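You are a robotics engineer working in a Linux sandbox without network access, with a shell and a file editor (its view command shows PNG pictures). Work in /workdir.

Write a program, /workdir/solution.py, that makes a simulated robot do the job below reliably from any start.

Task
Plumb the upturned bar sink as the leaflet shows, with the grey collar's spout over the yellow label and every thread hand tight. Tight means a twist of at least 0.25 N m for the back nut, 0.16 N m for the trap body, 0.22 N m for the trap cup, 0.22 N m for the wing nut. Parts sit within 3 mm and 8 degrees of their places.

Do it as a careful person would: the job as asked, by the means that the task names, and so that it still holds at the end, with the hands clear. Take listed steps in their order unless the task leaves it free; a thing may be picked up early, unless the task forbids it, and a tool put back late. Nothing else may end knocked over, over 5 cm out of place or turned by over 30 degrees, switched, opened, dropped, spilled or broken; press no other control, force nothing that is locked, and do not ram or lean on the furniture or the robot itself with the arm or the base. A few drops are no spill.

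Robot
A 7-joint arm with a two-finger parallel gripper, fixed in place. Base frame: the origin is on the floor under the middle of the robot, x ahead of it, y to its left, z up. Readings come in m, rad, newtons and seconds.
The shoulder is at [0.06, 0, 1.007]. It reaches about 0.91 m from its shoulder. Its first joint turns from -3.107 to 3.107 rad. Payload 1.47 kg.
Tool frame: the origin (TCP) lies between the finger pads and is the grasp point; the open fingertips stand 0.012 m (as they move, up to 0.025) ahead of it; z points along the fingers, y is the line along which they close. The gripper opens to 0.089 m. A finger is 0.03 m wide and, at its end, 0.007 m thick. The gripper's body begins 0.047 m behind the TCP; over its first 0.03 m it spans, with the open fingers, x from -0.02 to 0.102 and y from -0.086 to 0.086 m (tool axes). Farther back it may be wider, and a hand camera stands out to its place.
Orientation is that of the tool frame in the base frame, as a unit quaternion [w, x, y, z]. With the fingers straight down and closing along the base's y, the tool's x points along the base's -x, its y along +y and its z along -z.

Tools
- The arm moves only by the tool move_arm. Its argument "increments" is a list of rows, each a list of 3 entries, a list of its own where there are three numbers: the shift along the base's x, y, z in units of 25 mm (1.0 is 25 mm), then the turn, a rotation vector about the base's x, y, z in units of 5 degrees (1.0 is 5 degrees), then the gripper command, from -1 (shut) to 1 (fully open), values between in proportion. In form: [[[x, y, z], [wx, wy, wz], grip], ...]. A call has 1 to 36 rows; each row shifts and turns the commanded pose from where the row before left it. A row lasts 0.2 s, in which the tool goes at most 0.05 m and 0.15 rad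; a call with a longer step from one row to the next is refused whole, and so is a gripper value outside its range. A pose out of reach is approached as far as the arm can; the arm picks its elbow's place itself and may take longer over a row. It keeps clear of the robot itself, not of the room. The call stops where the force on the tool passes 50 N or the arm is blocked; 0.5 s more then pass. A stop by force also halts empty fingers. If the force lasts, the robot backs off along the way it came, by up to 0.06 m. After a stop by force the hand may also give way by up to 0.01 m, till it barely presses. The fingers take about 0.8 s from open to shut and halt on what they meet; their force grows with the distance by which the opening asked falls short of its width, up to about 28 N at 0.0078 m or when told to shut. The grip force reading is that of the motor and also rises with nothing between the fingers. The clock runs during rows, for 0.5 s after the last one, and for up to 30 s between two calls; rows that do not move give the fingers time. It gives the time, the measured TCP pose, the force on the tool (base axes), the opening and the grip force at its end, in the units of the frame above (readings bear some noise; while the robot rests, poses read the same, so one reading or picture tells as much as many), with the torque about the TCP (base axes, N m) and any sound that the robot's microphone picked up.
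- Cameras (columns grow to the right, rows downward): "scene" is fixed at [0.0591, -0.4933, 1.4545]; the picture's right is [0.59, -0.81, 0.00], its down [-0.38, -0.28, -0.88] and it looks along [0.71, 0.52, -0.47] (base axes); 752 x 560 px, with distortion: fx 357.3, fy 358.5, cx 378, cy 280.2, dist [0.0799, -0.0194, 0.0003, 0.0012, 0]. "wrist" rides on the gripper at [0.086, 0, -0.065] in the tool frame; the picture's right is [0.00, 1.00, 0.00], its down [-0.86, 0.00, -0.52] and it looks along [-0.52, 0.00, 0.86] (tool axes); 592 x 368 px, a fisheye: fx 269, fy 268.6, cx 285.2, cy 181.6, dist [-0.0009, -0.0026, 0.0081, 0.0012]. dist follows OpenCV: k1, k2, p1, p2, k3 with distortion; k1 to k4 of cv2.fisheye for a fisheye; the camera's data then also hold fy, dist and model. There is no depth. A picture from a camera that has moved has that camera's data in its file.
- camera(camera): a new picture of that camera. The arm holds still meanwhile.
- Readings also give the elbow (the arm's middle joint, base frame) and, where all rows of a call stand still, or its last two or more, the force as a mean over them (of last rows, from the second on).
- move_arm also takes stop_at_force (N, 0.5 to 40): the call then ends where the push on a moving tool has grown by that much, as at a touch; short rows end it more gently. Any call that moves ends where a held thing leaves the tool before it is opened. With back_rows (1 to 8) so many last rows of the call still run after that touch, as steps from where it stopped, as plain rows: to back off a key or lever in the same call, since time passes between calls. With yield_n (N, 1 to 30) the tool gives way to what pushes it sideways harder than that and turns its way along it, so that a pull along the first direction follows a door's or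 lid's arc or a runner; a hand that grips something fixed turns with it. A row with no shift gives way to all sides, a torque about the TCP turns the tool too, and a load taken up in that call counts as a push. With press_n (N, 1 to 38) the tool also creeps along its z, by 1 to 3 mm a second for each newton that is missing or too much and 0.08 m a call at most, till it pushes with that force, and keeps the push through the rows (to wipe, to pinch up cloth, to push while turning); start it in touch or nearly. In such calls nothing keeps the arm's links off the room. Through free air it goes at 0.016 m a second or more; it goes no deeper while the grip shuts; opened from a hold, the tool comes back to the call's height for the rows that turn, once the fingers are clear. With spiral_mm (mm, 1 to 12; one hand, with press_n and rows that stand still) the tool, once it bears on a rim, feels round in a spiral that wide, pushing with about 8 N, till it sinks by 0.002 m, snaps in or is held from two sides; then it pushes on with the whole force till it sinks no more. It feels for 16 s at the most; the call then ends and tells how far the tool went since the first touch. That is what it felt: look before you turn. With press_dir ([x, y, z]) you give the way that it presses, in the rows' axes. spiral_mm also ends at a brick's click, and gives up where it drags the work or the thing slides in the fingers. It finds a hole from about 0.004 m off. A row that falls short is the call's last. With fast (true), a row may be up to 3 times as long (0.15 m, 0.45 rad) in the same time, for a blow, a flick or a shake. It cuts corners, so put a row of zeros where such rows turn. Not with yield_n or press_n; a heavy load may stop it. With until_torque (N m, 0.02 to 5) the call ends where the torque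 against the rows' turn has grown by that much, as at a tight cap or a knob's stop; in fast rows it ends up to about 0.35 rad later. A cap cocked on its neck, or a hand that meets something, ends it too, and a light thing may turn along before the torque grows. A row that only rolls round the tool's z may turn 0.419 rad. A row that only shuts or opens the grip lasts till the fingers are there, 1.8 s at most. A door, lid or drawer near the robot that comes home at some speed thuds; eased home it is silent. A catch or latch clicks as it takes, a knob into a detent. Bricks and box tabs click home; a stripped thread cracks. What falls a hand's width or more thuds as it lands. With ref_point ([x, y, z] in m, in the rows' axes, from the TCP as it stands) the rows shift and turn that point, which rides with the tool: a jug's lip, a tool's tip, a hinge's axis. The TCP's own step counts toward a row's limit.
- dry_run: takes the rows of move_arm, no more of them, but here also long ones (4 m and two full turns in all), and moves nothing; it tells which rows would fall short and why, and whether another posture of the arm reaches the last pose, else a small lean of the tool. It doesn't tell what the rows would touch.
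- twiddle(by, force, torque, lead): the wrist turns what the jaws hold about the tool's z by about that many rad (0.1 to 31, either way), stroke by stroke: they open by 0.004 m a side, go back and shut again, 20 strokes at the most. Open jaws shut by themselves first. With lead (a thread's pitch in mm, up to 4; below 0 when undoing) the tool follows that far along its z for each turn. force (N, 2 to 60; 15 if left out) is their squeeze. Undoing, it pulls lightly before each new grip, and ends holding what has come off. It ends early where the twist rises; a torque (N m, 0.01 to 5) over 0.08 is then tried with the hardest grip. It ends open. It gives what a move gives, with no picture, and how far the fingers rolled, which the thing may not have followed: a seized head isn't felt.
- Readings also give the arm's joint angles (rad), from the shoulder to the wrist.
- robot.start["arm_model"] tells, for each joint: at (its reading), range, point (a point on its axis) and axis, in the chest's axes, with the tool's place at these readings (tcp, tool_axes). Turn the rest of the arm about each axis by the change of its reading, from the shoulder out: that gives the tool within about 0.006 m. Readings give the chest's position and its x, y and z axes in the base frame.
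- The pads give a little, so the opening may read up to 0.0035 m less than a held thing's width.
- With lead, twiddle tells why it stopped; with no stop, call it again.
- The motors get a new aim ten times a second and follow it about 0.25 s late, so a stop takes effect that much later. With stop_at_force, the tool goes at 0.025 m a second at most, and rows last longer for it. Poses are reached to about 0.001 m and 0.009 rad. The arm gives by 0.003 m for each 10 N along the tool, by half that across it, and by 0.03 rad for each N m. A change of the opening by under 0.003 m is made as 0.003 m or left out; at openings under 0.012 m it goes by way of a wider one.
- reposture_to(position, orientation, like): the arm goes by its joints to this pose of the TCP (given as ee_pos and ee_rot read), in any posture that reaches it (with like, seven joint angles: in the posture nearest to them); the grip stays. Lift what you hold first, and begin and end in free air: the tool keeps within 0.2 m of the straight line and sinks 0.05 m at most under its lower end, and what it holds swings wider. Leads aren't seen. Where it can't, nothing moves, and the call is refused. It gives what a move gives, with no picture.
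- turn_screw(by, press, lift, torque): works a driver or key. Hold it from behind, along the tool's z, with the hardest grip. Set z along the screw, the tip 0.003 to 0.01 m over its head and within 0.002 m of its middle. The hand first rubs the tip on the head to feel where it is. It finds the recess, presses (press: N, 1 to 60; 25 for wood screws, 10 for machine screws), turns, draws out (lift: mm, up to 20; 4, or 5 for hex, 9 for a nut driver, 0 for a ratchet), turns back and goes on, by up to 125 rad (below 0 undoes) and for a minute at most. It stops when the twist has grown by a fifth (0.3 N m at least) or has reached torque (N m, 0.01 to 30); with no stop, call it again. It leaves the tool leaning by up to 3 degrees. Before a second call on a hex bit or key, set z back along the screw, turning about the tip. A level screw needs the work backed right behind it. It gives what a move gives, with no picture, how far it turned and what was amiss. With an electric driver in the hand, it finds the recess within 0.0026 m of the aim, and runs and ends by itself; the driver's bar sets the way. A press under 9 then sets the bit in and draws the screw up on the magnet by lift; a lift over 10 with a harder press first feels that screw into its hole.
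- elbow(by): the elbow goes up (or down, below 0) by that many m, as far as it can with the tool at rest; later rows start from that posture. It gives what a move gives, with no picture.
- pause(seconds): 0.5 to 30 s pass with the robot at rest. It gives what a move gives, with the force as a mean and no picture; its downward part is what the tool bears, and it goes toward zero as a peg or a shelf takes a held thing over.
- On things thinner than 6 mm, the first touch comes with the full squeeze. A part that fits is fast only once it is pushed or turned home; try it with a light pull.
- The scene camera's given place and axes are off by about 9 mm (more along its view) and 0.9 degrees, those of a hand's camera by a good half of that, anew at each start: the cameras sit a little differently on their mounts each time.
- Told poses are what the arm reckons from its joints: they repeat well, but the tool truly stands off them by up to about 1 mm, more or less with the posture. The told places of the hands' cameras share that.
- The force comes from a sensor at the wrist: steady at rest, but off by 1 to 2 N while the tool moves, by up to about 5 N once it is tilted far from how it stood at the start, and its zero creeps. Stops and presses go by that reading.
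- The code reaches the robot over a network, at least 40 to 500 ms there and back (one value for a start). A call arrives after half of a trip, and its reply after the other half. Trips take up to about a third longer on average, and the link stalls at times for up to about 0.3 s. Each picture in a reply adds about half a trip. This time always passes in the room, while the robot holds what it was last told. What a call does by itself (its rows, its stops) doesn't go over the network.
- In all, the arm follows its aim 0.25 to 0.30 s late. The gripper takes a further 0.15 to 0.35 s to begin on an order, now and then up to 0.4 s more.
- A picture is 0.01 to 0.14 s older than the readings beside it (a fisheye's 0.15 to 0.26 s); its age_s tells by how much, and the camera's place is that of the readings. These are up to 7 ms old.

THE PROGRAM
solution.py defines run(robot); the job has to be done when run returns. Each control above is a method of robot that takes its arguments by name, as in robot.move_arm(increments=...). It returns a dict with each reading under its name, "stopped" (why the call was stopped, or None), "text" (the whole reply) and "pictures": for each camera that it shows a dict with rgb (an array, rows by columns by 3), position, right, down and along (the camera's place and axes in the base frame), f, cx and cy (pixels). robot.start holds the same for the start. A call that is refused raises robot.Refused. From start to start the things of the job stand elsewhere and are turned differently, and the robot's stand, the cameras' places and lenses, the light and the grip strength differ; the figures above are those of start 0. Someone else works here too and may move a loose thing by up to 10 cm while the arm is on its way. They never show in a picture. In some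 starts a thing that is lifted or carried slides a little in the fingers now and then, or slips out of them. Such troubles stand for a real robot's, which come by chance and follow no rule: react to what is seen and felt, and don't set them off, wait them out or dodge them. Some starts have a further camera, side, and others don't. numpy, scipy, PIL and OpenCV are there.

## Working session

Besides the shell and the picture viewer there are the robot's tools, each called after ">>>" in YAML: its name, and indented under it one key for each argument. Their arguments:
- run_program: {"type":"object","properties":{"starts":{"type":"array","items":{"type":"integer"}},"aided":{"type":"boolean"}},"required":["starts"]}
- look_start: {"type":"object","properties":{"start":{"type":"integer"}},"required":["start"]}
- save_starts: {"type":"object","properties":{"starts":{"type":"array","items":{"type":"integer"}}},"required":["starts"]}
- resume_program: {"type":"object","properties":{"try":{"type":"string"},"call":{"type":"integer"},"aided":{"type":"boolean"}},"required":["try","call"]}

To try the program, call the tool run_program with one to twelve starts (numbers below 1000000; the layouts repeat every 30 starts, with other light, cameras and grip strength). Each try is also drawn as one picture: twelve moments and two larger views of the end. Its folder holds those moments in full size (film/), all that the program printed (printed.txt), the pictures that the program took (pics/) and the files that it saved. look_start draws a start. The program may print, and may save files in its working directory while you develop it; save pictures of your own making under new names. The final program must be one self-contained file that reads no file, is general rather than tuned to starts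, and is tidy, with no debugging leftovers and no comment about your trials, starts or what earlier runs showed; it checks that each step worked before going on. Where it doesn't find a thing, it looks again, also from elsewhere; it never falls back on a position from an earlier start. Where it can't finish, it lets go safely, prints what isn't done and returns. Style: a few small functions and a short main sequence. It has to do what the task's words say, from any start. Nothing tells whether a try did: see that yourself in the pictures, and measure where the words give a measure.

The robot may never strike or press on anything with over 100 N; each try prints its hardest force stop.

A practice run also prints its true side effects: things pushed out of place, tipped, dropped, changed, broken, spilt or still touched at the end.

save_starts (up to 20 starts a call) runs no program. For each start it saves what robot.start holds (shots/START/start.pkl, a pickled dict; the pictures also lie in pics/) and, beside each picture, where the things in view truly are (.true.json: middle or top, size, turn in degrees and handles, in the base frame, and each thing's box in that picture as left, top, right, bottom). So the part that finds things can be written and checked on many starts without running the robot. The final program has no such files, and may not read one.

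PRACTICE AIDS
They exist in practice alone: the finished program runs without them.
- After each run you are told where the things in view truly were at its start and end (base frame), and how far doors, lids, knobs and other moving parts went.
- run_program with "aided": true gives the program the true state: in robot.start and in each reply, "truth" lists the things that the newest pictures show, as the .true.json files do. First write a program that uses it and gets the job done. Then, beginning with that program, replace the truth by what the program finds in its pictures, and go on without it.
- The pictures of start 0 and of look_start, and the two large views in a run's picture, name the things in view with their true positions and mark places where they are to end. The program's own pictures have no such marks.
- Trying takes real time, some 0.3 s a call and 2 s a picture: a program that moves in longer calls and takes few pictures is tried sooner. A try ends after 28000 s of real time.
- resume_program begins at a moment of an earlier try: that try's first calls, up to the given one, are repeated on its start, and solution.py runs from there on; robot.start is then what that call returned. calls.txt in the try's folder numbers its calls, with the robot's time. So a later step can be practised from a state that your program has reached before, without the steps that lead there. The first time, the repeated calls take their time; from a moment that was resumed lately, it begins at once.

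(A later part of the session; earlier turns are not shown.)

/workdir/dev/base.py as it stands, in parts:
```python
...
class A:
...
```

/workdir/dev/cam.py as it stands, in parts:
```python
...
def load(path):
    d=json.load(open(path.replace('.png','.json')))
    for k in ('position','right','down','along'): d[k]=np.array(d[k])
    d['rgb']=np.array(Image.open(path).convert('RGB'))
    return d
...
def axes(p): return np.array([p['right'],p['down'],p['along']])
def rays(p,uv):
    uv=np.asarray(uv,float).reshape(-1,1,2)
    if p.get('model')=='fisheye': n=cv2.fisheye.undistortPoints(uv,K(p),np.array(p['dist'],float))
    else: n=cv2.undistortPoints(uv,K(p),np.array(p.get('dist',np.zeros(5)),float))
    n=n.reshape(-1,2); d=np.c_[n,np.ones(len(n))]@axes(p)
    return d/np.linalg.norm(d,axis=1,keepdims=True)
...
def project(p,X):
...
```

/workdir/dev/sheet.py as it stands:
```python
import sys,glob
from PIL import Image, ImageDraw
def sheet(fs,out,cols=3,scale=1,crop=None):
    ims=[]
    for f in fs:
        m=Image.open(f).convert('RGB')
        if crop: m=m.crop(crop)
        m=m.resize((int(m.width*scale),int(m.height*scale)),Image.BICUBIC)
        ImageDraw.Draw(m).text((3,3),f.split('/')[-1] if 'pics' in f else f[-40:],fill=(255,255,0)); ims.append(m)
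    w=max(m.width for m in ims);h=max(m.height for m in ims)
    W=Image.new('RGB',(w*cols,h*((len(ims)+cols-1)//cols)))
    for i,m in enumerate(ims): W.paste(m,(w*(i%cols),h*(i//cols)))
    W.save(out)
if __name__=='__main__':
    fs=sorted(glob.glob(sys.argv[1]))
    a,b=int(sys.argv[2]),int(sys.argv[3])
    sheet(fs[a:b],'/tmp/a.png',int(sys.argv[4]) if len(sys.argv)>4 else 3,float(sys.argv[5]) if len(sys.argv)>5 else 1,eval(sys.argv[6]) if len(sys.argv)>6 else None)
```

View /tmp/b.png

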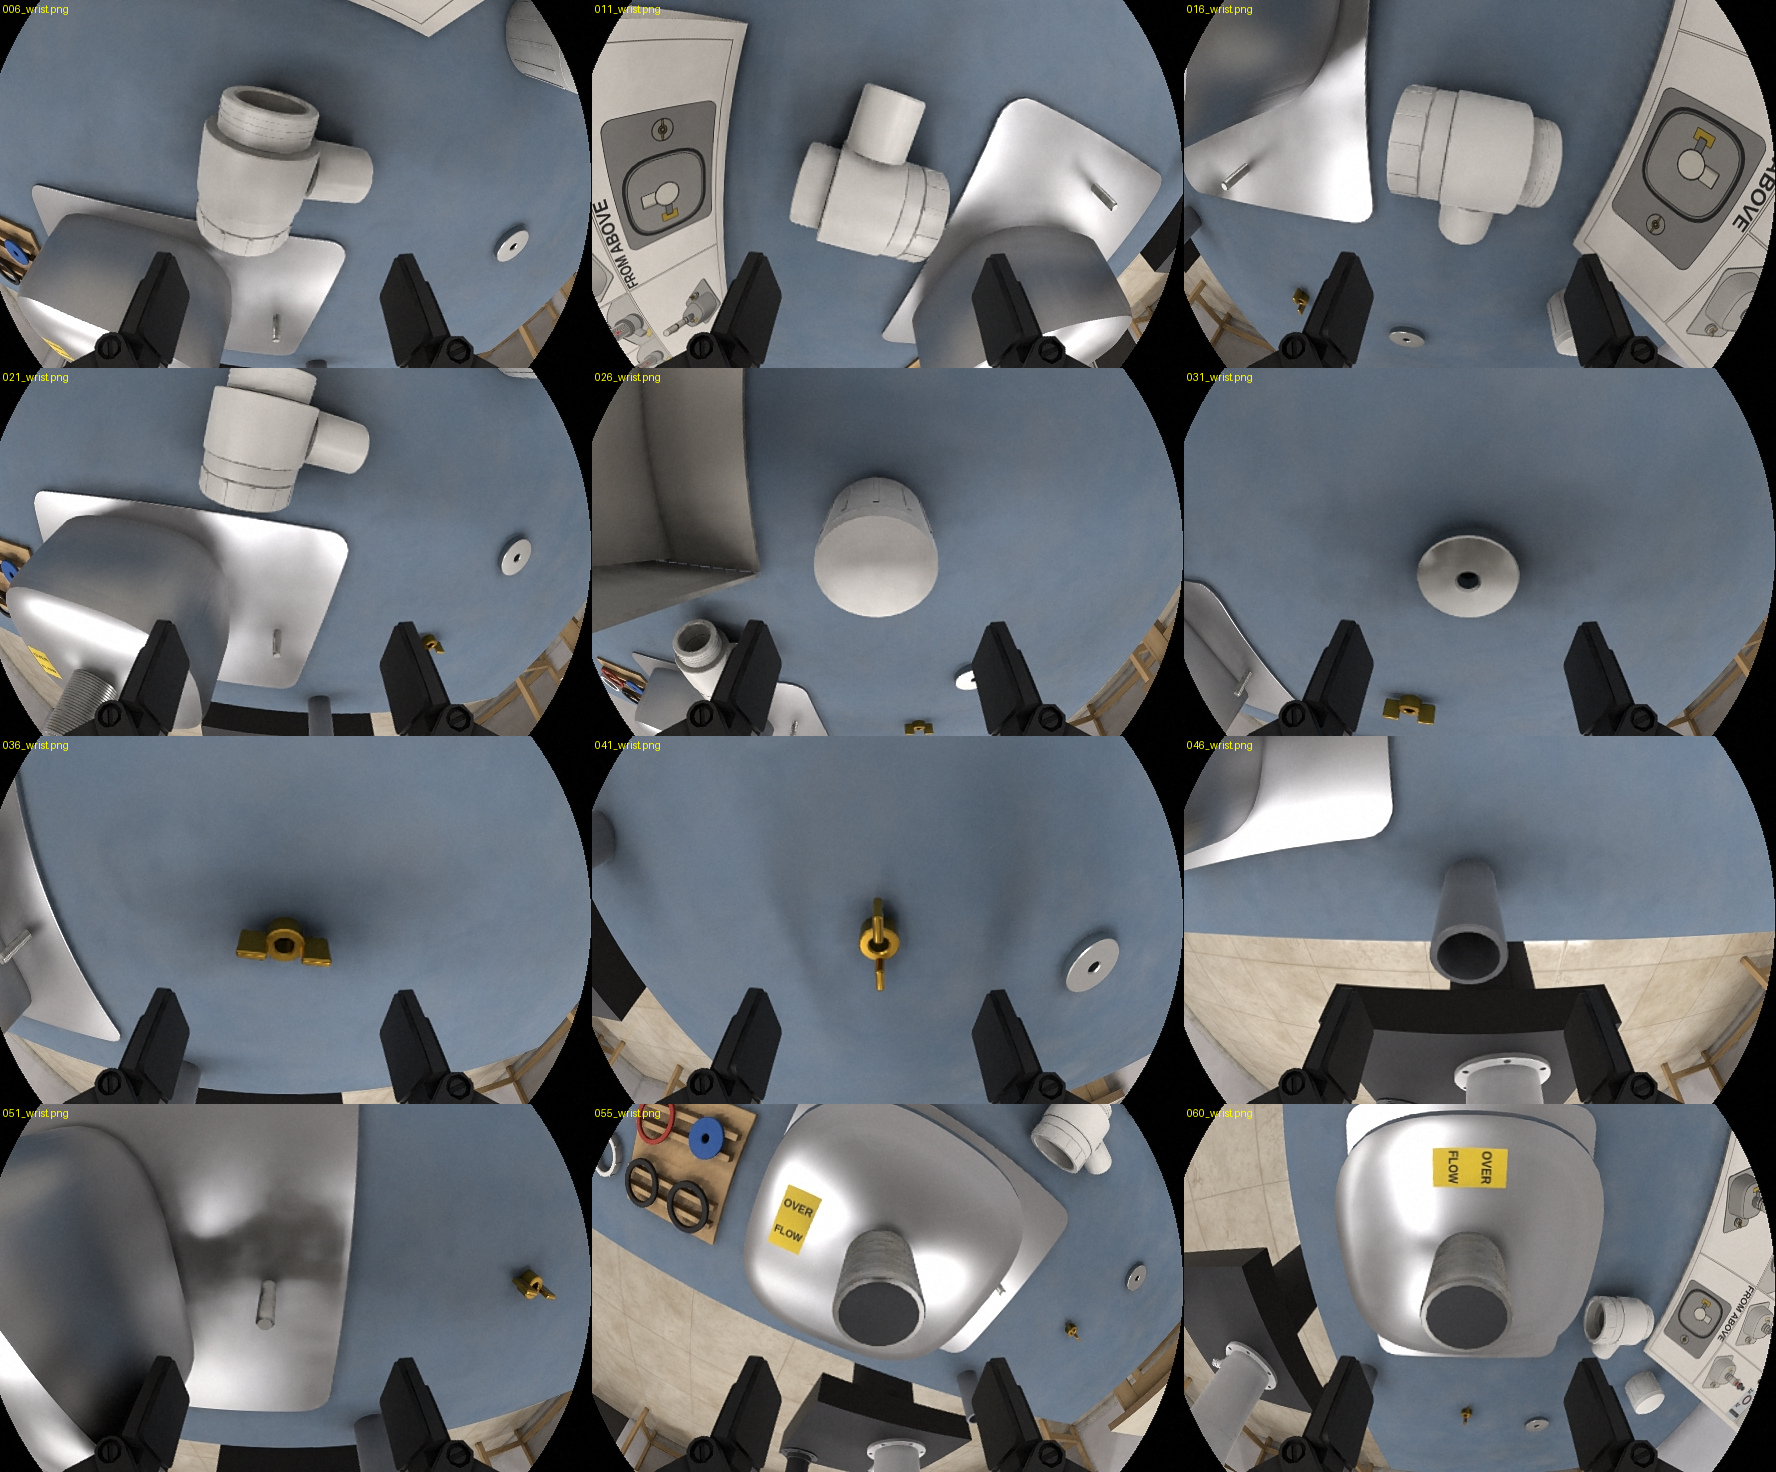

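View /tmp/a.png

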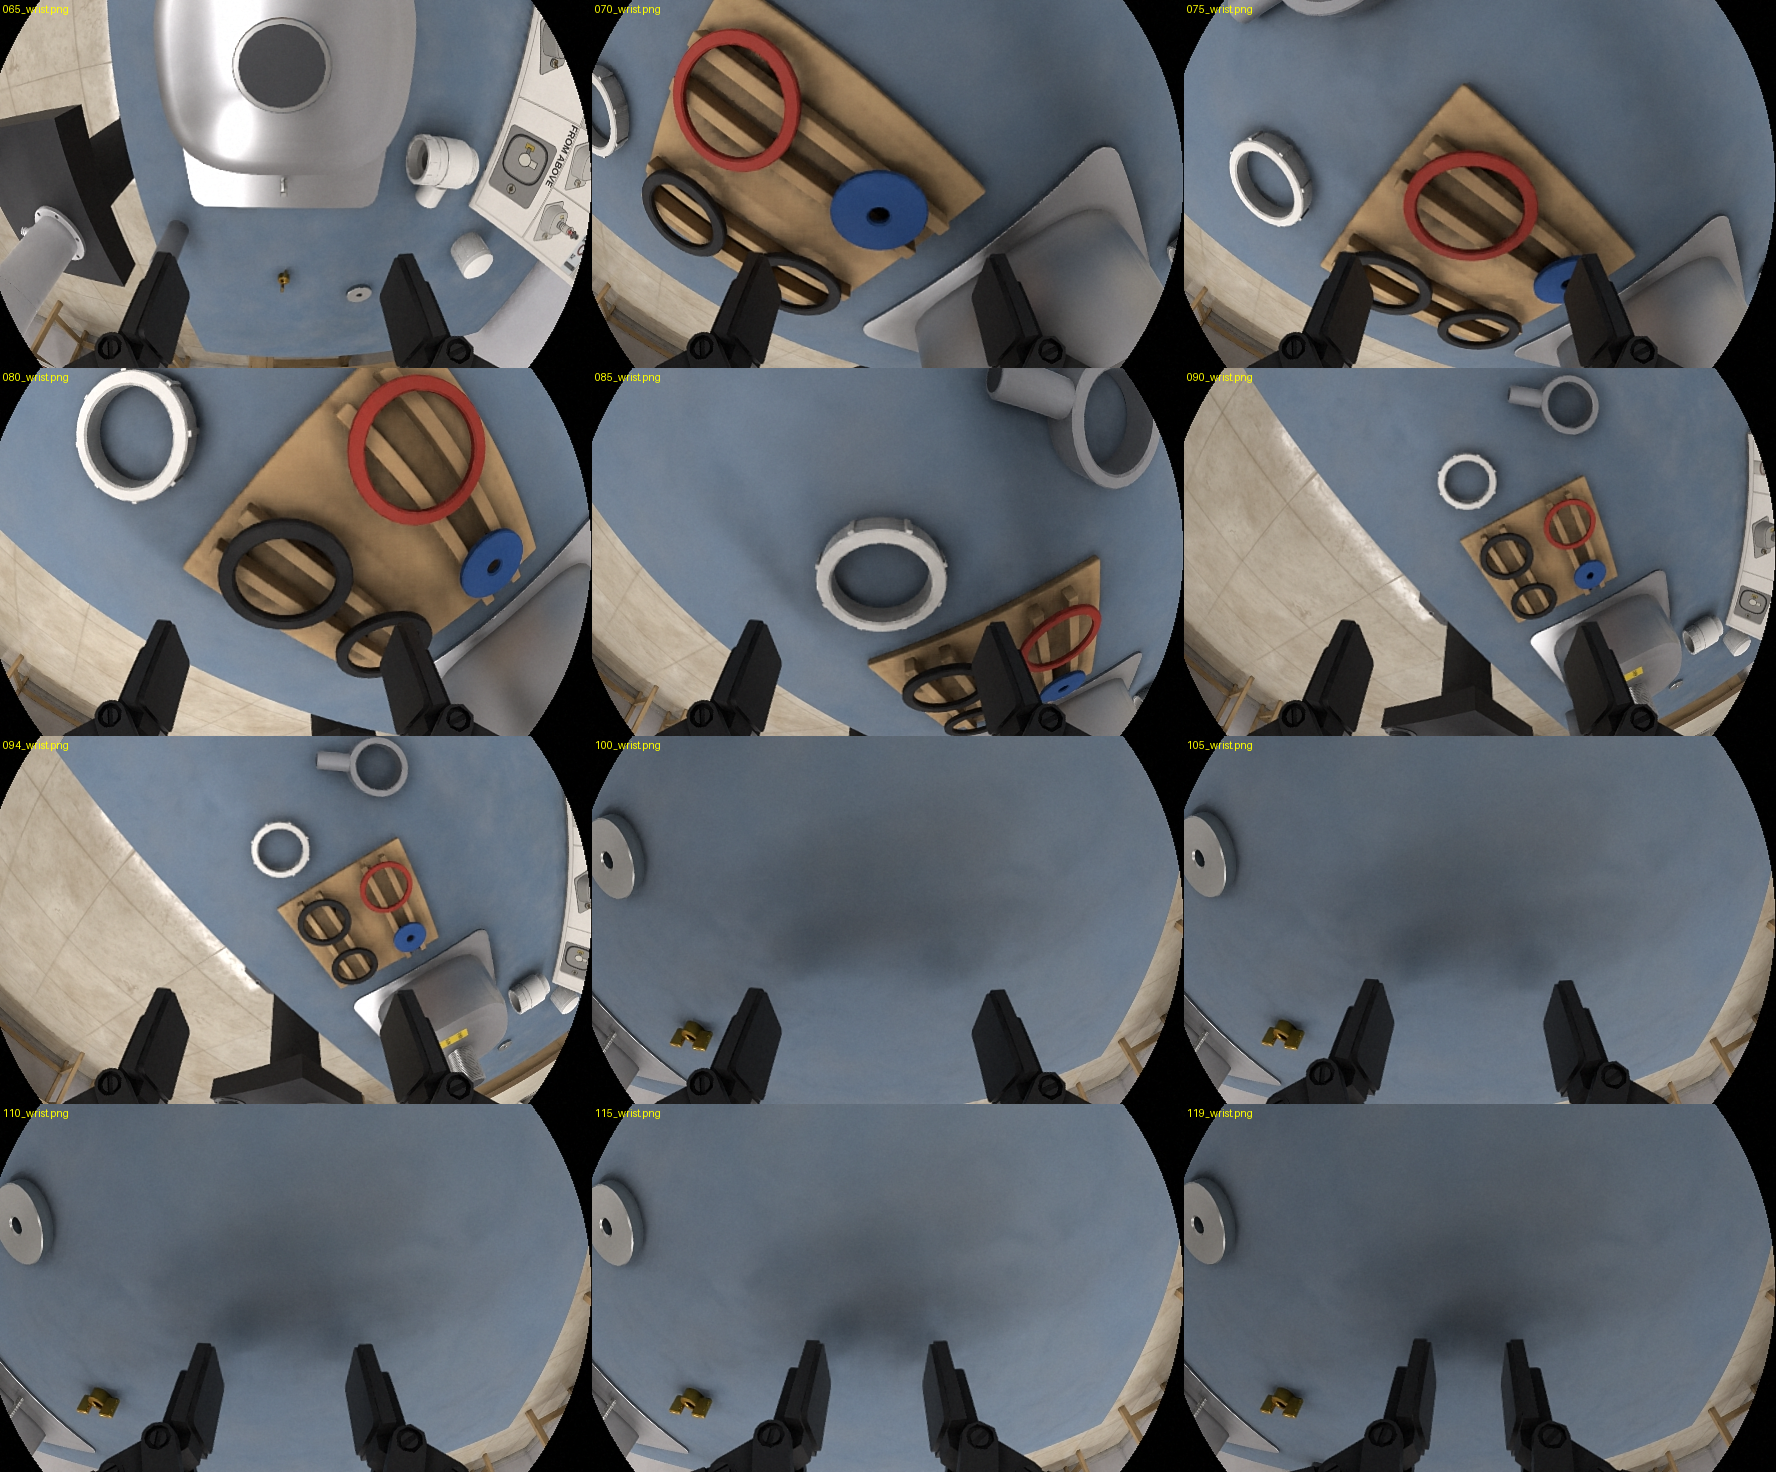

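```bash
cd /workdir; sed -n 44,56p runs/006_start1/printed.txt | cut -c1-220; python3 - <<'E'
import json,glob,collections,numpy as np
S=collections.defaultdict(set); R=collections.defaultdict(list)
for s in range(30):
    seen=set()
    for f in glob.glob(f'shots/{s}/pics/*.true.json'):
        for t in json.load(open(f))['things']:
            S[t['name']].add((tuple(t['size']),t['centre'][2],t['tilt']))
            k=(t['name'],tuple(t['centre']))
            if k not in seen: seen.add(k); R[t['name']].append(round(float(np.hypot(t['centre'][0]-0.06,t['centre'][1])),2))
for k,v in S.items(): print(k,v,sorted(R[k])[:2],sorted(R[k])[-12:])
E
cd dev; python3 - <<'E'
from sheet import *
sheet([f'../shots/{s}/pics/000_wrist.png' for s in range(30)],'/tmp/a.png',5,0.66)
E
```

```text
go [0.4611 0.4474 0.95  ] -> [0.4601, 0.4471, 0.9493] None [0.438, 0.513, 0.529, 1.47, -0.262, 1.234, 0.295] [0.0, -0.1, -0.1] 0.0888
go [0.4627 0.5221 0.95  ] -> [0.4637, 0.5217, 0.9504] None [0.646, 0.77, 0.483, 1.045, -0.34, 1.4, 0.374] [-0.1, 0.1, 0.1] 0.0888
go [0.4627 0.5221 0.79  ] -> [0.4626, 0.5224, 0.7902] None [0.599, 0.909, 0.471, 1.295, -0.422, 1.031, 0.422] [0.2, 0.5, 0.1] 0.0888
go [0.4626 0.5224 0.95  ] -> [0.4616, 0.5219, 0.9494] None [0.625, 0.759, 0.504, 1.077, -0.339, 1.379, 0.365] [0.2, 0.0, -0.2] 0.0888
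go [0.3867 0.5241 0.95  ] -> [0.3877, 0.5246, 0.95] None [0.635, 0.59, 0.538, 1.358, -0.309, 1.279, 0.49] [0.3, 0.6, 0.1] 0.0888
go [0.3867 0.5241 0.79  ] -> [0.3868, 0.5243, 0.7906] None [0.634, 0.768, 0.489, 1.55, -0.417, 0.93, 0.56] [-0.3, 0.2, 0.6] 0.0888
go [0.3868 0.5243 0.95  ] -> [0.3859, 0.5241, 0.9488] None [0.623, 0.585, 0.548, 1.37, -0.304, 1.271, 0.487] [-0.1, -0.1, -0.7] 0.0888
go [0.3992 0.6102 0.95  ] -> [0.4003, 0.6081, 0.9498] None [0.962, 1.072, 0.4, 0.476, -0.346, 1.621, 0.145] [0.0, 0.2, -0.3] 0.0888
go [0.3992 0.6102 0.78  ] -> [0.3981, 0.6126, 0.7813] None [0.908, 1.084, 0.318, 0.944, -0.304, 1.152, 0.188] [0.2, 0.0, -0.6] 0.0888
go [0.3981 0.6126 0.95  ] -> [0.3965, 0.6115, 0.949] None [1.005, 1.131, 0.356, 0.358, -0.326, 1.667, 0.127] [0.5, -0.2, 0.2] 0.0888
go [0.5092 0.6362 0.95  ] -> [0.3967, 0.6112, 0.9488] None [1.005, 1.129, 0.356, 0.36, -0.326, 1.667, 0.127] [0.1, 0.0, 0.0] 0.0888
go [0.5092 0.6362 0.79  ] -> [0.4024, 0.6114, 0.9402] None [0.995, 1.084, 0.274, 0.468, -0.248, 1.599, 0.117] [0.4, -0.1, -0.5] 0.0888
go [0.4024 0.6114 0.95  ] -> [0.4017, 0.6098, 0.9479] None [1.005, 1.093, 0.258, 0.428, -0.232, 1.627, 0.11] [0.0, -0.3, 0.3] 0.0888
bar sink {((0.3, 0.23, 0.156), 0.818, 0)} [0.4, 0.44] [0.5, 0.52, 0.52, 0.52, 0.53, 0.53, 0.54, 0.55, 0.56, 0.57, 0.57, 0.62]
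black gasket {((0.058, 0.058, 0.005), 0.758, 0)} [0.4, 0.44] [0.64, 0.64, 0.64, 0.64, 0.64, 0.65, 0.65, 0.65, 0.66, 0.67, 0.68, 0.7]
overflow collar {((0.084, 0.056, 0.018), 0.749, 0)} [0.62, 0.64] [0.76, 0.76, 0.77, 0.78, 0.78, 0.79, 0.8, 0.8, 0.83, 0.84, 0.84, 0.84]
dip tube {((0.032, 0.032, 0.075), 0.777, 0)} [0.27, 0.29] [0.62, 0.62, 0.64, 0.64, 0.65, 0.65, 0.66, 0.67, 0.69, 0.7, 0.78, 0.79]
red seal {((0.058, 0.058, 0.004), 0.758, 0)} [0.5, 0.54] [0.68, 0.68, 0.69, 0.7, 0.7, 0.7, 0.7, 0.71, 0.71, 0.72, 0.73, 0.73]
blue washer {((0.042, 0.042, 0.004), 0.758, 0)} [0.46, 0.51] [0.62, 0.62, 0.63, 0.63, 0.64, 0.65, 0.66, 0.66, 0.66, 0.66, 0.7, 0.7]
clamp disc {((0.044, 0.044, 0.009), 0.744, 0)} [0.29, 0.33] [0.6, 0.6, 0.62, 0.62, 0.63, 0.63, 0.64, 0.67, 0.67, 0.67, 0.69, 0.7]
back nut {((0.056, 0.056, 0.012), 0.746, 0)} [0.38, 0.45] [0.78, 0.78, 0.78, 0.79, 0.8, 0.8, 0.8, 0.81, 0.82, 0.86, 0.86, 0.86]
trap body {((0.057, 0.089, 0.074), 0.765, 90)} [0.26, 0.35] [0.55, 0.57, 0.59, 0.61, 0.62, 0.62, 0.62, 0.66, 0.66, 0.67, 0.68, 0.71]
trap cup {((0.058, 0.058, 0.057), 0.768, 0)} [0.28, 0.32] [0.58, 0.62, 0.63, 0.63, 0.65, 0.66, 0.66, 0.68, 0.69, 0.71, 0.72, 0.72]
wing nut {((0.04, 0.018, 0.02), 0.75, 0)} [0.27, 0.3] [0.56, 0.6, 0.61, 0.62, 0.62, 0.62, 0.63, 0.64, 0.65, 0.66, 0.71, 0.71]
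seal rest {((0.15, 0.15, 0.016), 0.748, 0)} [0.45, 0.49] [0.54, 0.54, 0.56, 0.58, 0.6, 0.6, 0.61, 0.62, 0.63, 0.64, 0.64, 0.66]
```

View /tmp/a.png

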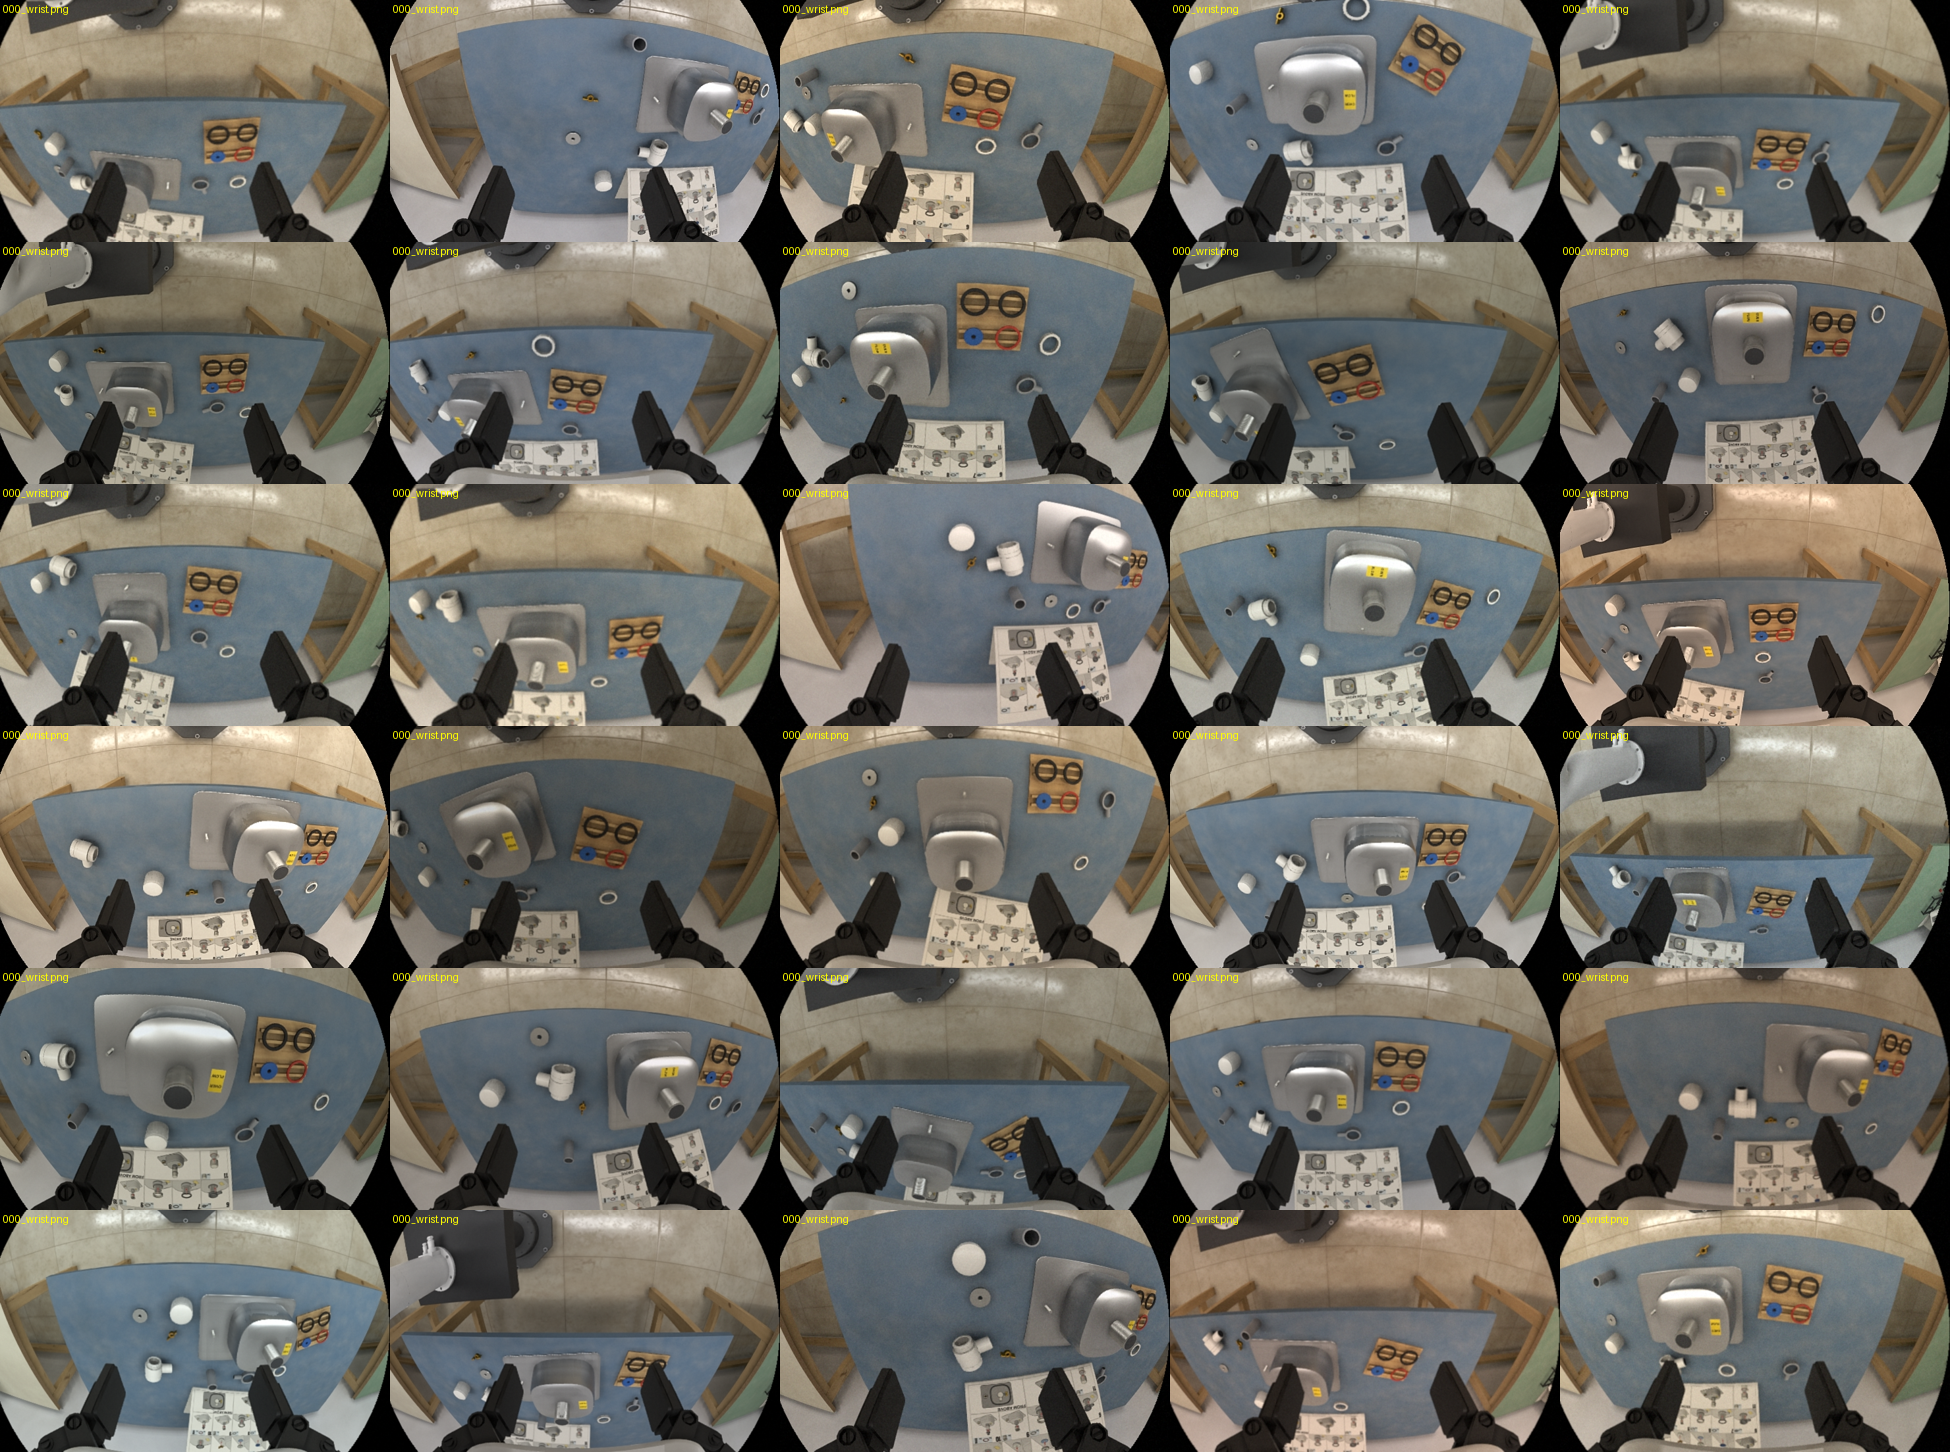

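```bash
cd /workdir/dev; cat > meas.py <<'E'
from cam import *
from scipy.spatial.transform import Rotation as Rot
from scipy.optimize import least_squares
from scipy.ndimage import map_coordinates, gaussian_filter
def corr(p,d):
    q=dict(p); A=axes(p).T; A=Rot.from_matrix(A).as_matrix()
    q['position']=p['position']+A@d[:3]; B=A@Rot.from_rotvec(d[3:]).as_matrix()
    q['right'],q['down'],q['along']=B.T; return q
def circ(c,r,n=90):
    t=np.linspace(0,2*np.pi,n,endpoint=False); return np.array(c)+r*np.c_[np.cos(t),np.sin(t),0*t]
def edges(p,P,rng):
    uv=project(p,P); t=np.roll(uv,-1,0)-np.roll(uv,1,0); n=np.c_[t[:,1],-t[:,0]]; n/=np.linalg.norm(n,axis=1,keepdims=True)
    s=np.arange(-rng-1,rng+1.01,0.25); X=uv[:,None]+n[:,None]*s[None,:,None]
    if 'f32' not in p: p['f32']=gaussian_filter(p['rgb'].astype(float),(0.6,0.6,0))
    V=np.stack([map_coordinates(p['f32'][...,k],[X[...,1],X[...,0]],order=1,mode='nearest') for k in range(3)],-1)
    G=np.linalg.norm(V[:,8:]-V[:,:-8],axis=-1); s=s[4:-4]
    i=np.argmax(G,1); ok=(i>0)&(i<len(s)-1)&(G.max(1)>15)&(uv[:,0]>3)&(uv[:,0]<588)&(uv[:,1]>3)&(uv[:,1]<364)
    return uv+n*s[i][:,None],n,ok
def draw(p,Ps,sc=4,pad=15):
    uvs=[project(p,P) for P in Ps]; a=np.vstack(uvs); x0,y0=np.maximum(a.min(0)-pad,0).astype(int); x1,y1=(a.max(0)+pad).astype(int)
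    m=cv2.resize(p['rgb'][y0:y1,x0:x1],None,fx=sc,fy=sc,interpolation=cv2.INTER_CUBIC).copy()
    for uv in uvs:
        for u,v in uv: cv2.circle(m,(int((u-x0+.5)*sc),int((v-y0+.5)*sc)),1,(0,255,0),-1)
    return m
def tile(ms,out,W=1600):
    rows=[[]];w=0
    for m in ms:
        if w+m.shape[1]>W and rows[-1]: rows.append([]); w=0
        rows[-1].append(m); w+=m.shape[1]
    H=sum(max(m.shape[0] for m in r) for r in rows); C=np.zeros((H,max(sum(m.shape[1] for m in r) for r in rows),3),np.uint8); y=0
    for r in rows:
        x=0
        for m in r: C[y:y+m.shape[0],x:x+m.shape[1]]=m; x+=m.shape[1]
        y+=max(m.shape[0] for m in r)
    Image.fromarray(C).save(out)
E
cat > ba.py <<'E'
from meas import *
import glob,itertools
fs=sorted(glob.glob('../runs/006_start1/pics/*wrist.png'))[:20]+sorted(glob.glob('../runs/005_start1/pics/*wrist.png'))[1:]
P=[load(f) for f in fs]; sift=cv2.SIFT_create(contrastThreshold=0.015)
F=[]
for p in P:
    g=cv2.cvtColor(p['rgb'],cv2.COLOR_RGB2GRAY); m=np.full(g.shape,255,np.uint8); m[248:,:200]=0; m[248:,372:]=0
    k,d=sift.detectAndCompute(g,m); F.append((np.array([x.pt for x in k]),d))
M=[]
def epi(a,b,ua,ub):
    ra,rb=rays(a,ua),rays(b,ub); t=b['position']-a['position']; t/=np.linalg.norm(t)
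    na=np.cross(ra,t); nb=np.cross(rb,t)
    return 269*np.sum(na*rb,1)/np.sqrt(np.sum(na**2,1)+np.sum(nb**2,1))
for i,j in itertools.combinations(range(len(P)),2):
    if np.linalg.norm(P[i]['position']-P[j]['position'])<0.03: continue
    mm=[a for a,b in cv2.BFMatcher().knnMatch(F[i][1],F[j][1],k=2) if a.distance<0.65*b.distance]
    if len(mm)<6: continue
    ua=F[i][0][[a.queryIdx for a in mm]]; ub=F[j][0][[a.trainIdx for a in mm]]
    ok=np.abs(epi(P[i],P[j],ua,ub))<10
    if ok.sum()>=6: M.append((i,j,ua[ok][:40],ub[ok][:40]))
print(len(M),sum(len(m[2]) for m in M))
def res(d):
    Q=[corr(p,d) for p in P]; return np.concatenate([epi(Q[i],Q[j],a,b) for i,j,a,b in M])
r=least_squares(res,np.zeros(6),loss='cauchy',f_scale=0.5,x_scale=0.001)
print(r.x,np.median(np.abs(res(r.x*0))),np.median(np.abs(res(r.x))))
np.save('d1.npy',r.x)
E
python3 ba.py
```

```text
124 2911
[ 0.00140366 -0.00483133  0.00197607  0.00675841 -0.00834652 -0.00313399] 0.8920181370627686 0.4824653828377039
```

```bash
cd /workdir/dev; cat > m2.py <<'E'
from meas import *
D=np.load('d1.npy'); L=lambda n: load(f'../runs/006_start1/pics/{n:03d}_wrist.png')
P={n:L(n) for n in (6,11,16,21,26,31,36,41,46,51,55,60,65,70,75,80,85,90,94)}
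# name: centre, [(r,z)], views
O={'red':([0.478,0.535],[(0.029,0.760),(0.0235,0.760)],[70,75,80,90]),
'blue':([0.476,0.459],[(0.021,0.760),(0.0045,0.760)],[70,80,90]),
'gask':([0.402,0.537],[(0.029,0.761),(0.022,0.761)],[70,80,90]),
'nut':([0.41,0.627],[(0.027,0.752),(0.021,0.752)],[75,80,85,90]),
'disc':([0.608,-0.094],[(0.022,0.749),(0.005,0.749)],[31,41]),
'cup':([0.782,0.008],[(0.0275,0.797)],[26]),
'tube':([0.329,0.042],[(0.016,0.815),(0.013,0.815)],[46]),
'tail':([0.4734,0.273],[(0.017,0.896)],[55,60,65]),
}
names=list(O); x=np.r_[D,np.concatenate([O[k][0]+[r for r,z in O[k][1]] for k in names])]
def un(x):
    o={};i=6
    for k in names:
        n=len(O[k][1]); o[k]=(x[i:i+2],x[i+2:i+2+n]); i+=2+n
    return o
for rng in (5,4,3,2,2):
    o=un(x); Q={n:corr(p,x[:6]) for n,p in P.items()}; E=[]
    for k in names:
        for j,(r,z) in enumerate(O[k][1]):
            for v in O[k][2]:
                E.append((k,j,z,v,*edges(Q[v],circ([*o[k][0],z],o[k][1][j]),rng)))
    def res(x):
        o=un(x); Q={n:corr(p,x[:6]) for n,p in P.items()}
        return np.concatenate([np.sum((project(Q[v],circ([*o[k][0],z],o[k][1][j]))-uv)*n,1)[ok] for k,j,z,v,uv,n,ok in E]+[(x[:6]-D)*[1e3,1e3,1e3,500,500,500]])
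    x=least_squares(res,x,loss='cauchy',f_scale=0.5,x_scale=0.001).x
    print(np.median(np.abs(res(x))),np.round(x[:6],4))
o=un(x); np.save('d1b.npy',x[:6])
for k in names: print(k,np.round(o[k][0],4),np.round(o[k][1]*2000,1))
Q={n:corr(p,x[:6]) for n,p in P.items()}
tile([draw(Q[v],[circ([*o[k][0],z],o[k][1][j],40) for j,(r,z) in enumerate(O[k][1])],3) for k in names for v in O[k][2][:3]],'/tmp/a.png',1900)
E
python3 m2.py
```

```text
0.4359573116825267 [ 0.0003 -0.0066  0.0002 -0.006  -0.0053 -0.0052]
0.4187293878122368 [ 0.0003 -0.0067  0.0001 -0.0071 -0.0054 -0.006 ]
0.4425949672181316 [ 0.0003 -0.0067  0.0001 -0.007  -0.0056 -0.0058]
0.33043555330890273 [ 0.0003 -0.0067  0.0001 -0.0071 -0.0055 -0.006 ]
0.28429232668908927 [ 0.0003 -0.0067  0.0002 -0.0071 -0.0055 -0.006 ]
red [0.4775 0.5357] [57.9 46.7]
blue [0.476  0.4596] [42.2  8.9]
gask [0.4022 0.5379] [59.1 41.7]
nut [0.4091 0.6269] [55.9 43.3]
disc [ 0.6089 -0.0935] [44.1  9.1]
cup [0.7854 0.009 ] [54.]
tube [0.3285 0.0424] [32.2 25.7]
tail [0.4725 0.2729] [36.2]
```

View /tmp/a.png

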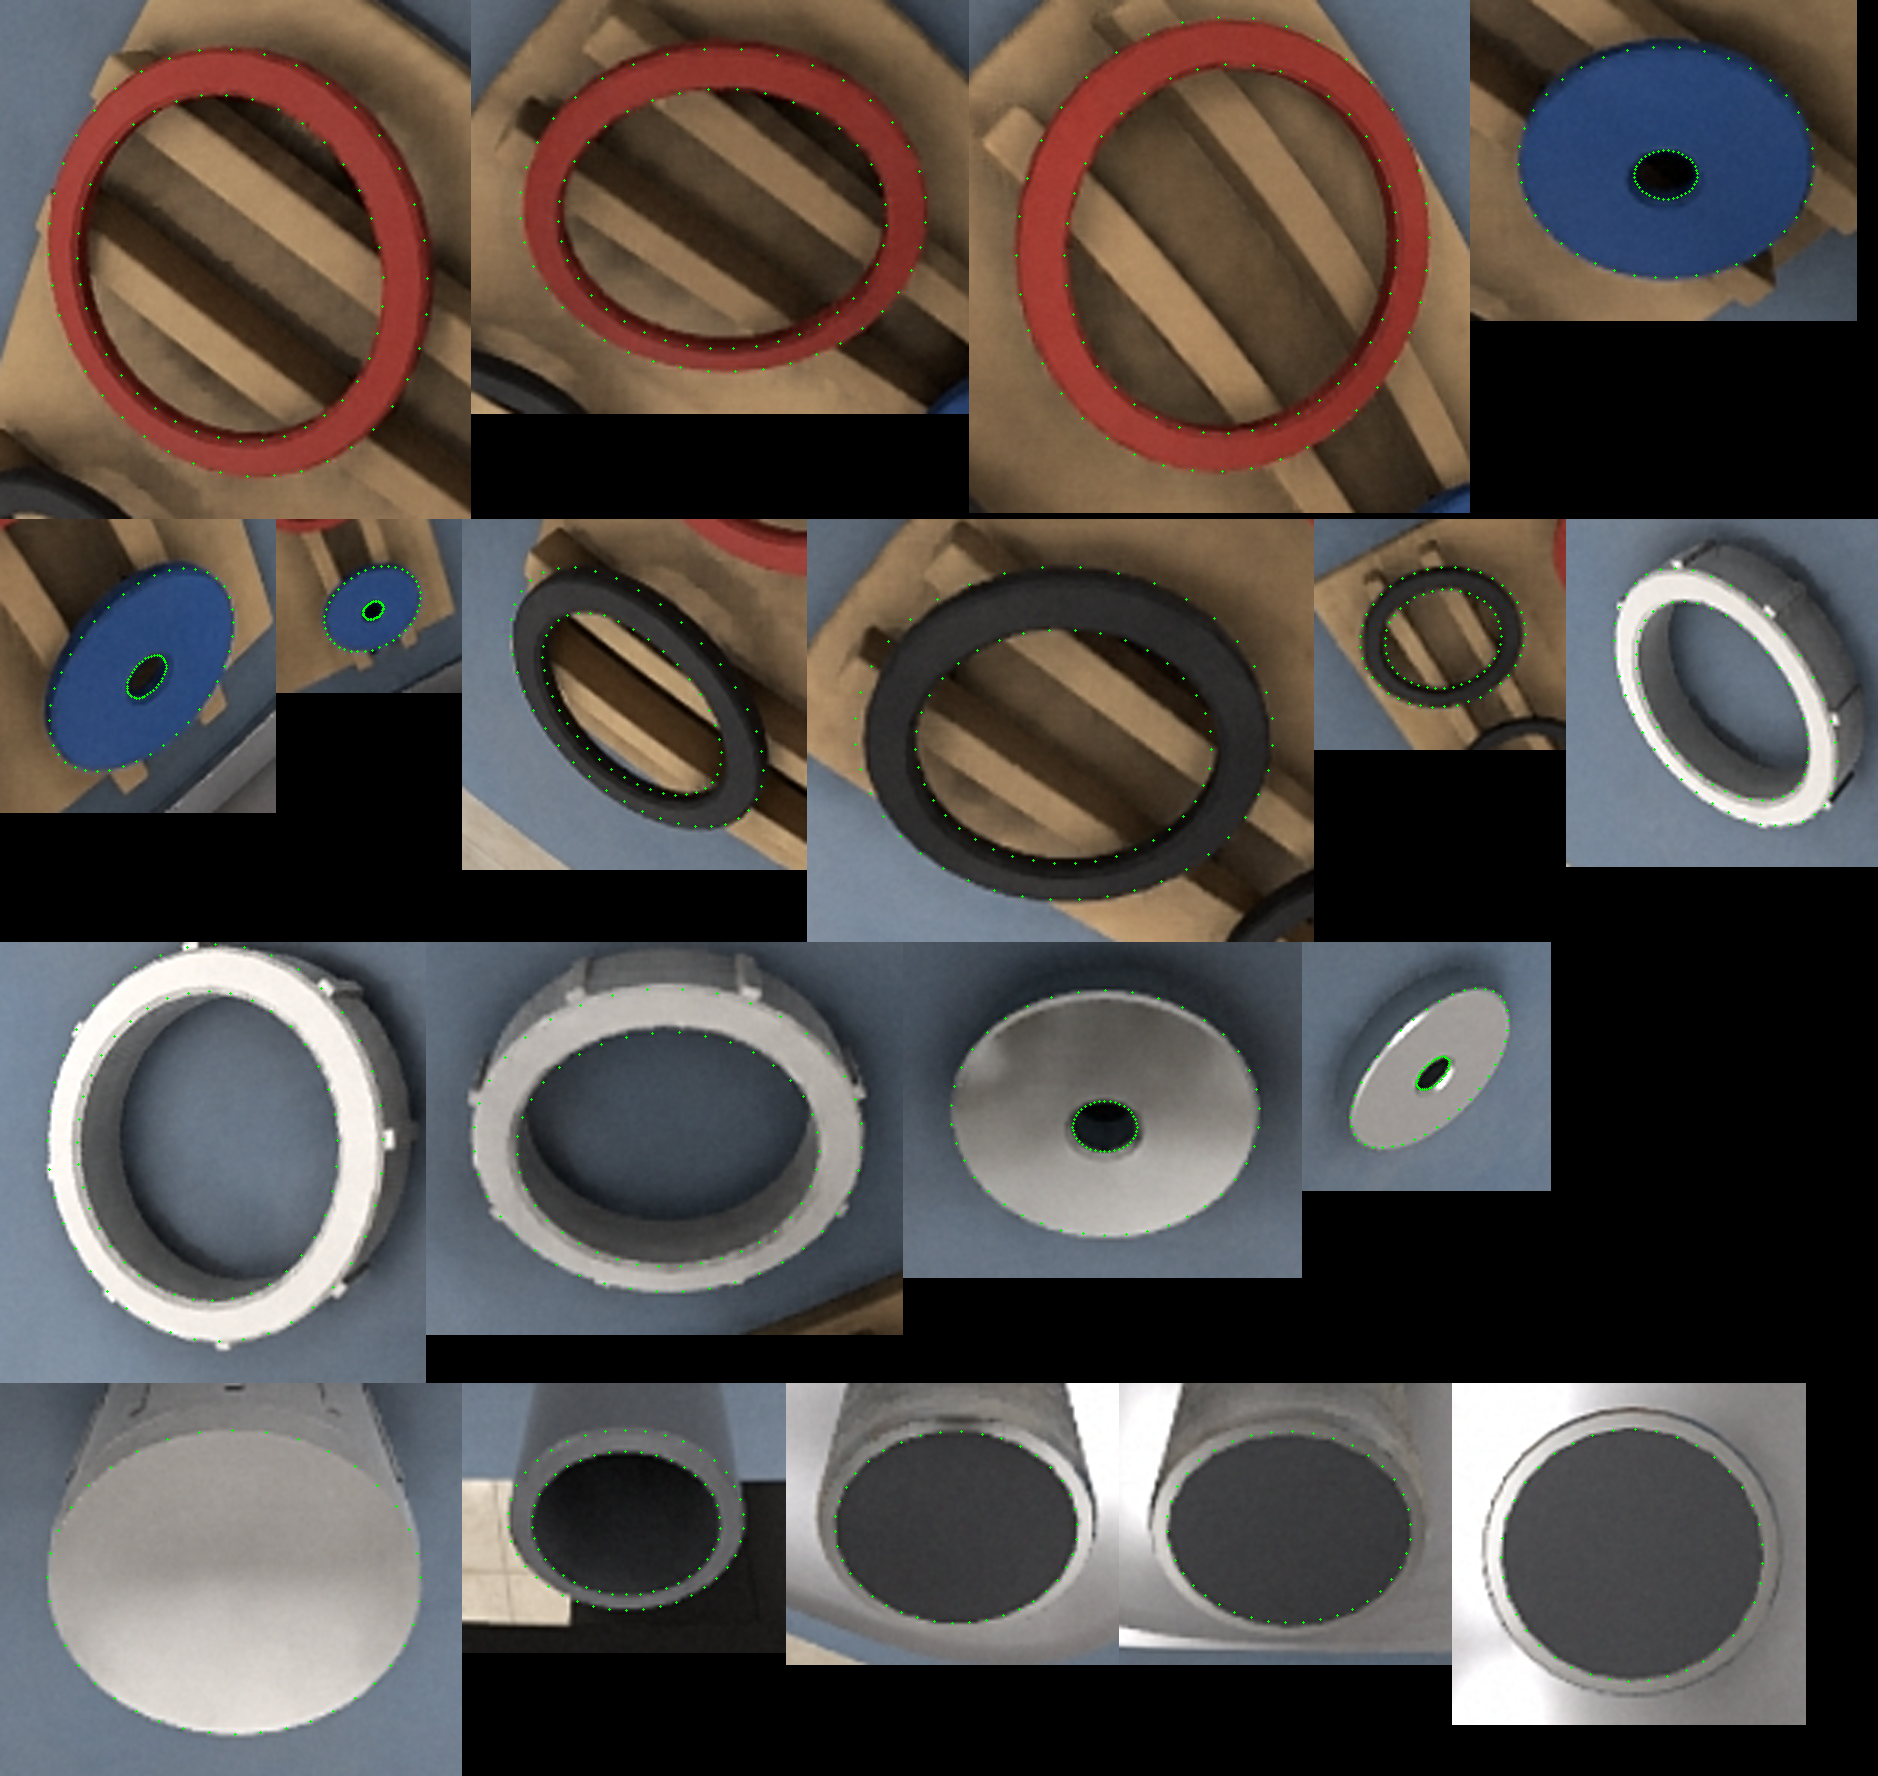

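```bash
cd /workdir/dev; cat >> meas.py <<'E'
def ortho(p,c,u,v,w,h,res=0.0002,grid=0.01):
    u=np.array(u,float);v=np.array(v,float)
    a=np.arange(-w,w,res); b=np.arange(h,-h,-res); X=np.array(c)+a[None,:,None]*u+b[:,None,None]*v
    uv=project(p,X).astype(np.float32); m=cv2.remap(p['rgb'],uv[...,0],uv[...,1],cv2.INTER_CUBIC)
    for g in np.arange(-np.floor(w/grid),np.floor(w/grid)+1):
        for k in np.arange(-np.floor(h/grid),np.floor(h/grid)+1):
            cv2.circle(m,(int(round((g*grid+w)/res)),int(round((h-k*grid)/res))),3 if g==k==0 else 1,(255,0,0) if g==0 or k==0 else (0,255,0),-1)
    return m
E
cat > m3.py <<'E'
from meas import *
D=np.load('d1b.npy'); L=lambda n: corr(load(f'../runs/006_start1/pics/{n:03d}_wrist.png'),D)
a=np.radians(-93); v=np.array([np.cos(a),np.sin(a),0]); u=np.array([-v[1],v[0],0])*1
c=np.array([0.653,0.155,0.768])-v*0.0157
ms=[ortho(L(n),c+v*0.015,u,v,0.05,0.055,0.00025) for n in (6,11,16,21)]
a=np.radians(-89); v=np.array([np.cos(a),np.sin(a),0]); u=np.array([-v[1],v[0],0])
t=np.array([0.4725,0.2729,0])
for z in (0.84,0.83):
  ms+=[ortho(L(n),t+[0,0,z],u,v,0.1,0.1,0.0005) for n in (55,60)]
ms+=[ortho(L(n),t+v*0.15+[0,0,0.742],u,v,0.13,0.05,0.0005) for n in (6,11,16,21,51)]
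tile(ms,'/tmp/a.png',1650)
def tri(obs):
    A=0;b=0
    for n,uv in obs:
        p=L(n); d=rays(p,uv)[0]; M=np.eye(3)-np.outer(d,d); A=A+M; b=b+M@p['position']
    X=np.linalg.solve(A,b); return X,[np.round(project(L(n),X)-uv,1) for n,uv in obs]
X,e=tri([(51,(265.5,217)),(16,(42,187)),(11,(520,206)),(21,(276,286))]); print(X,e,(X-t)@v,(X-t)@u)
E
python3 m3.py
```

```text
[0.47656265 0.12764241 0.77367656] [array([1.7, 0.3]), array([-0., -1.]), array([0.2, 1.9]), array([ 1.1, -0.8])] 0.1453063713632155 0.0015269395105965968
```

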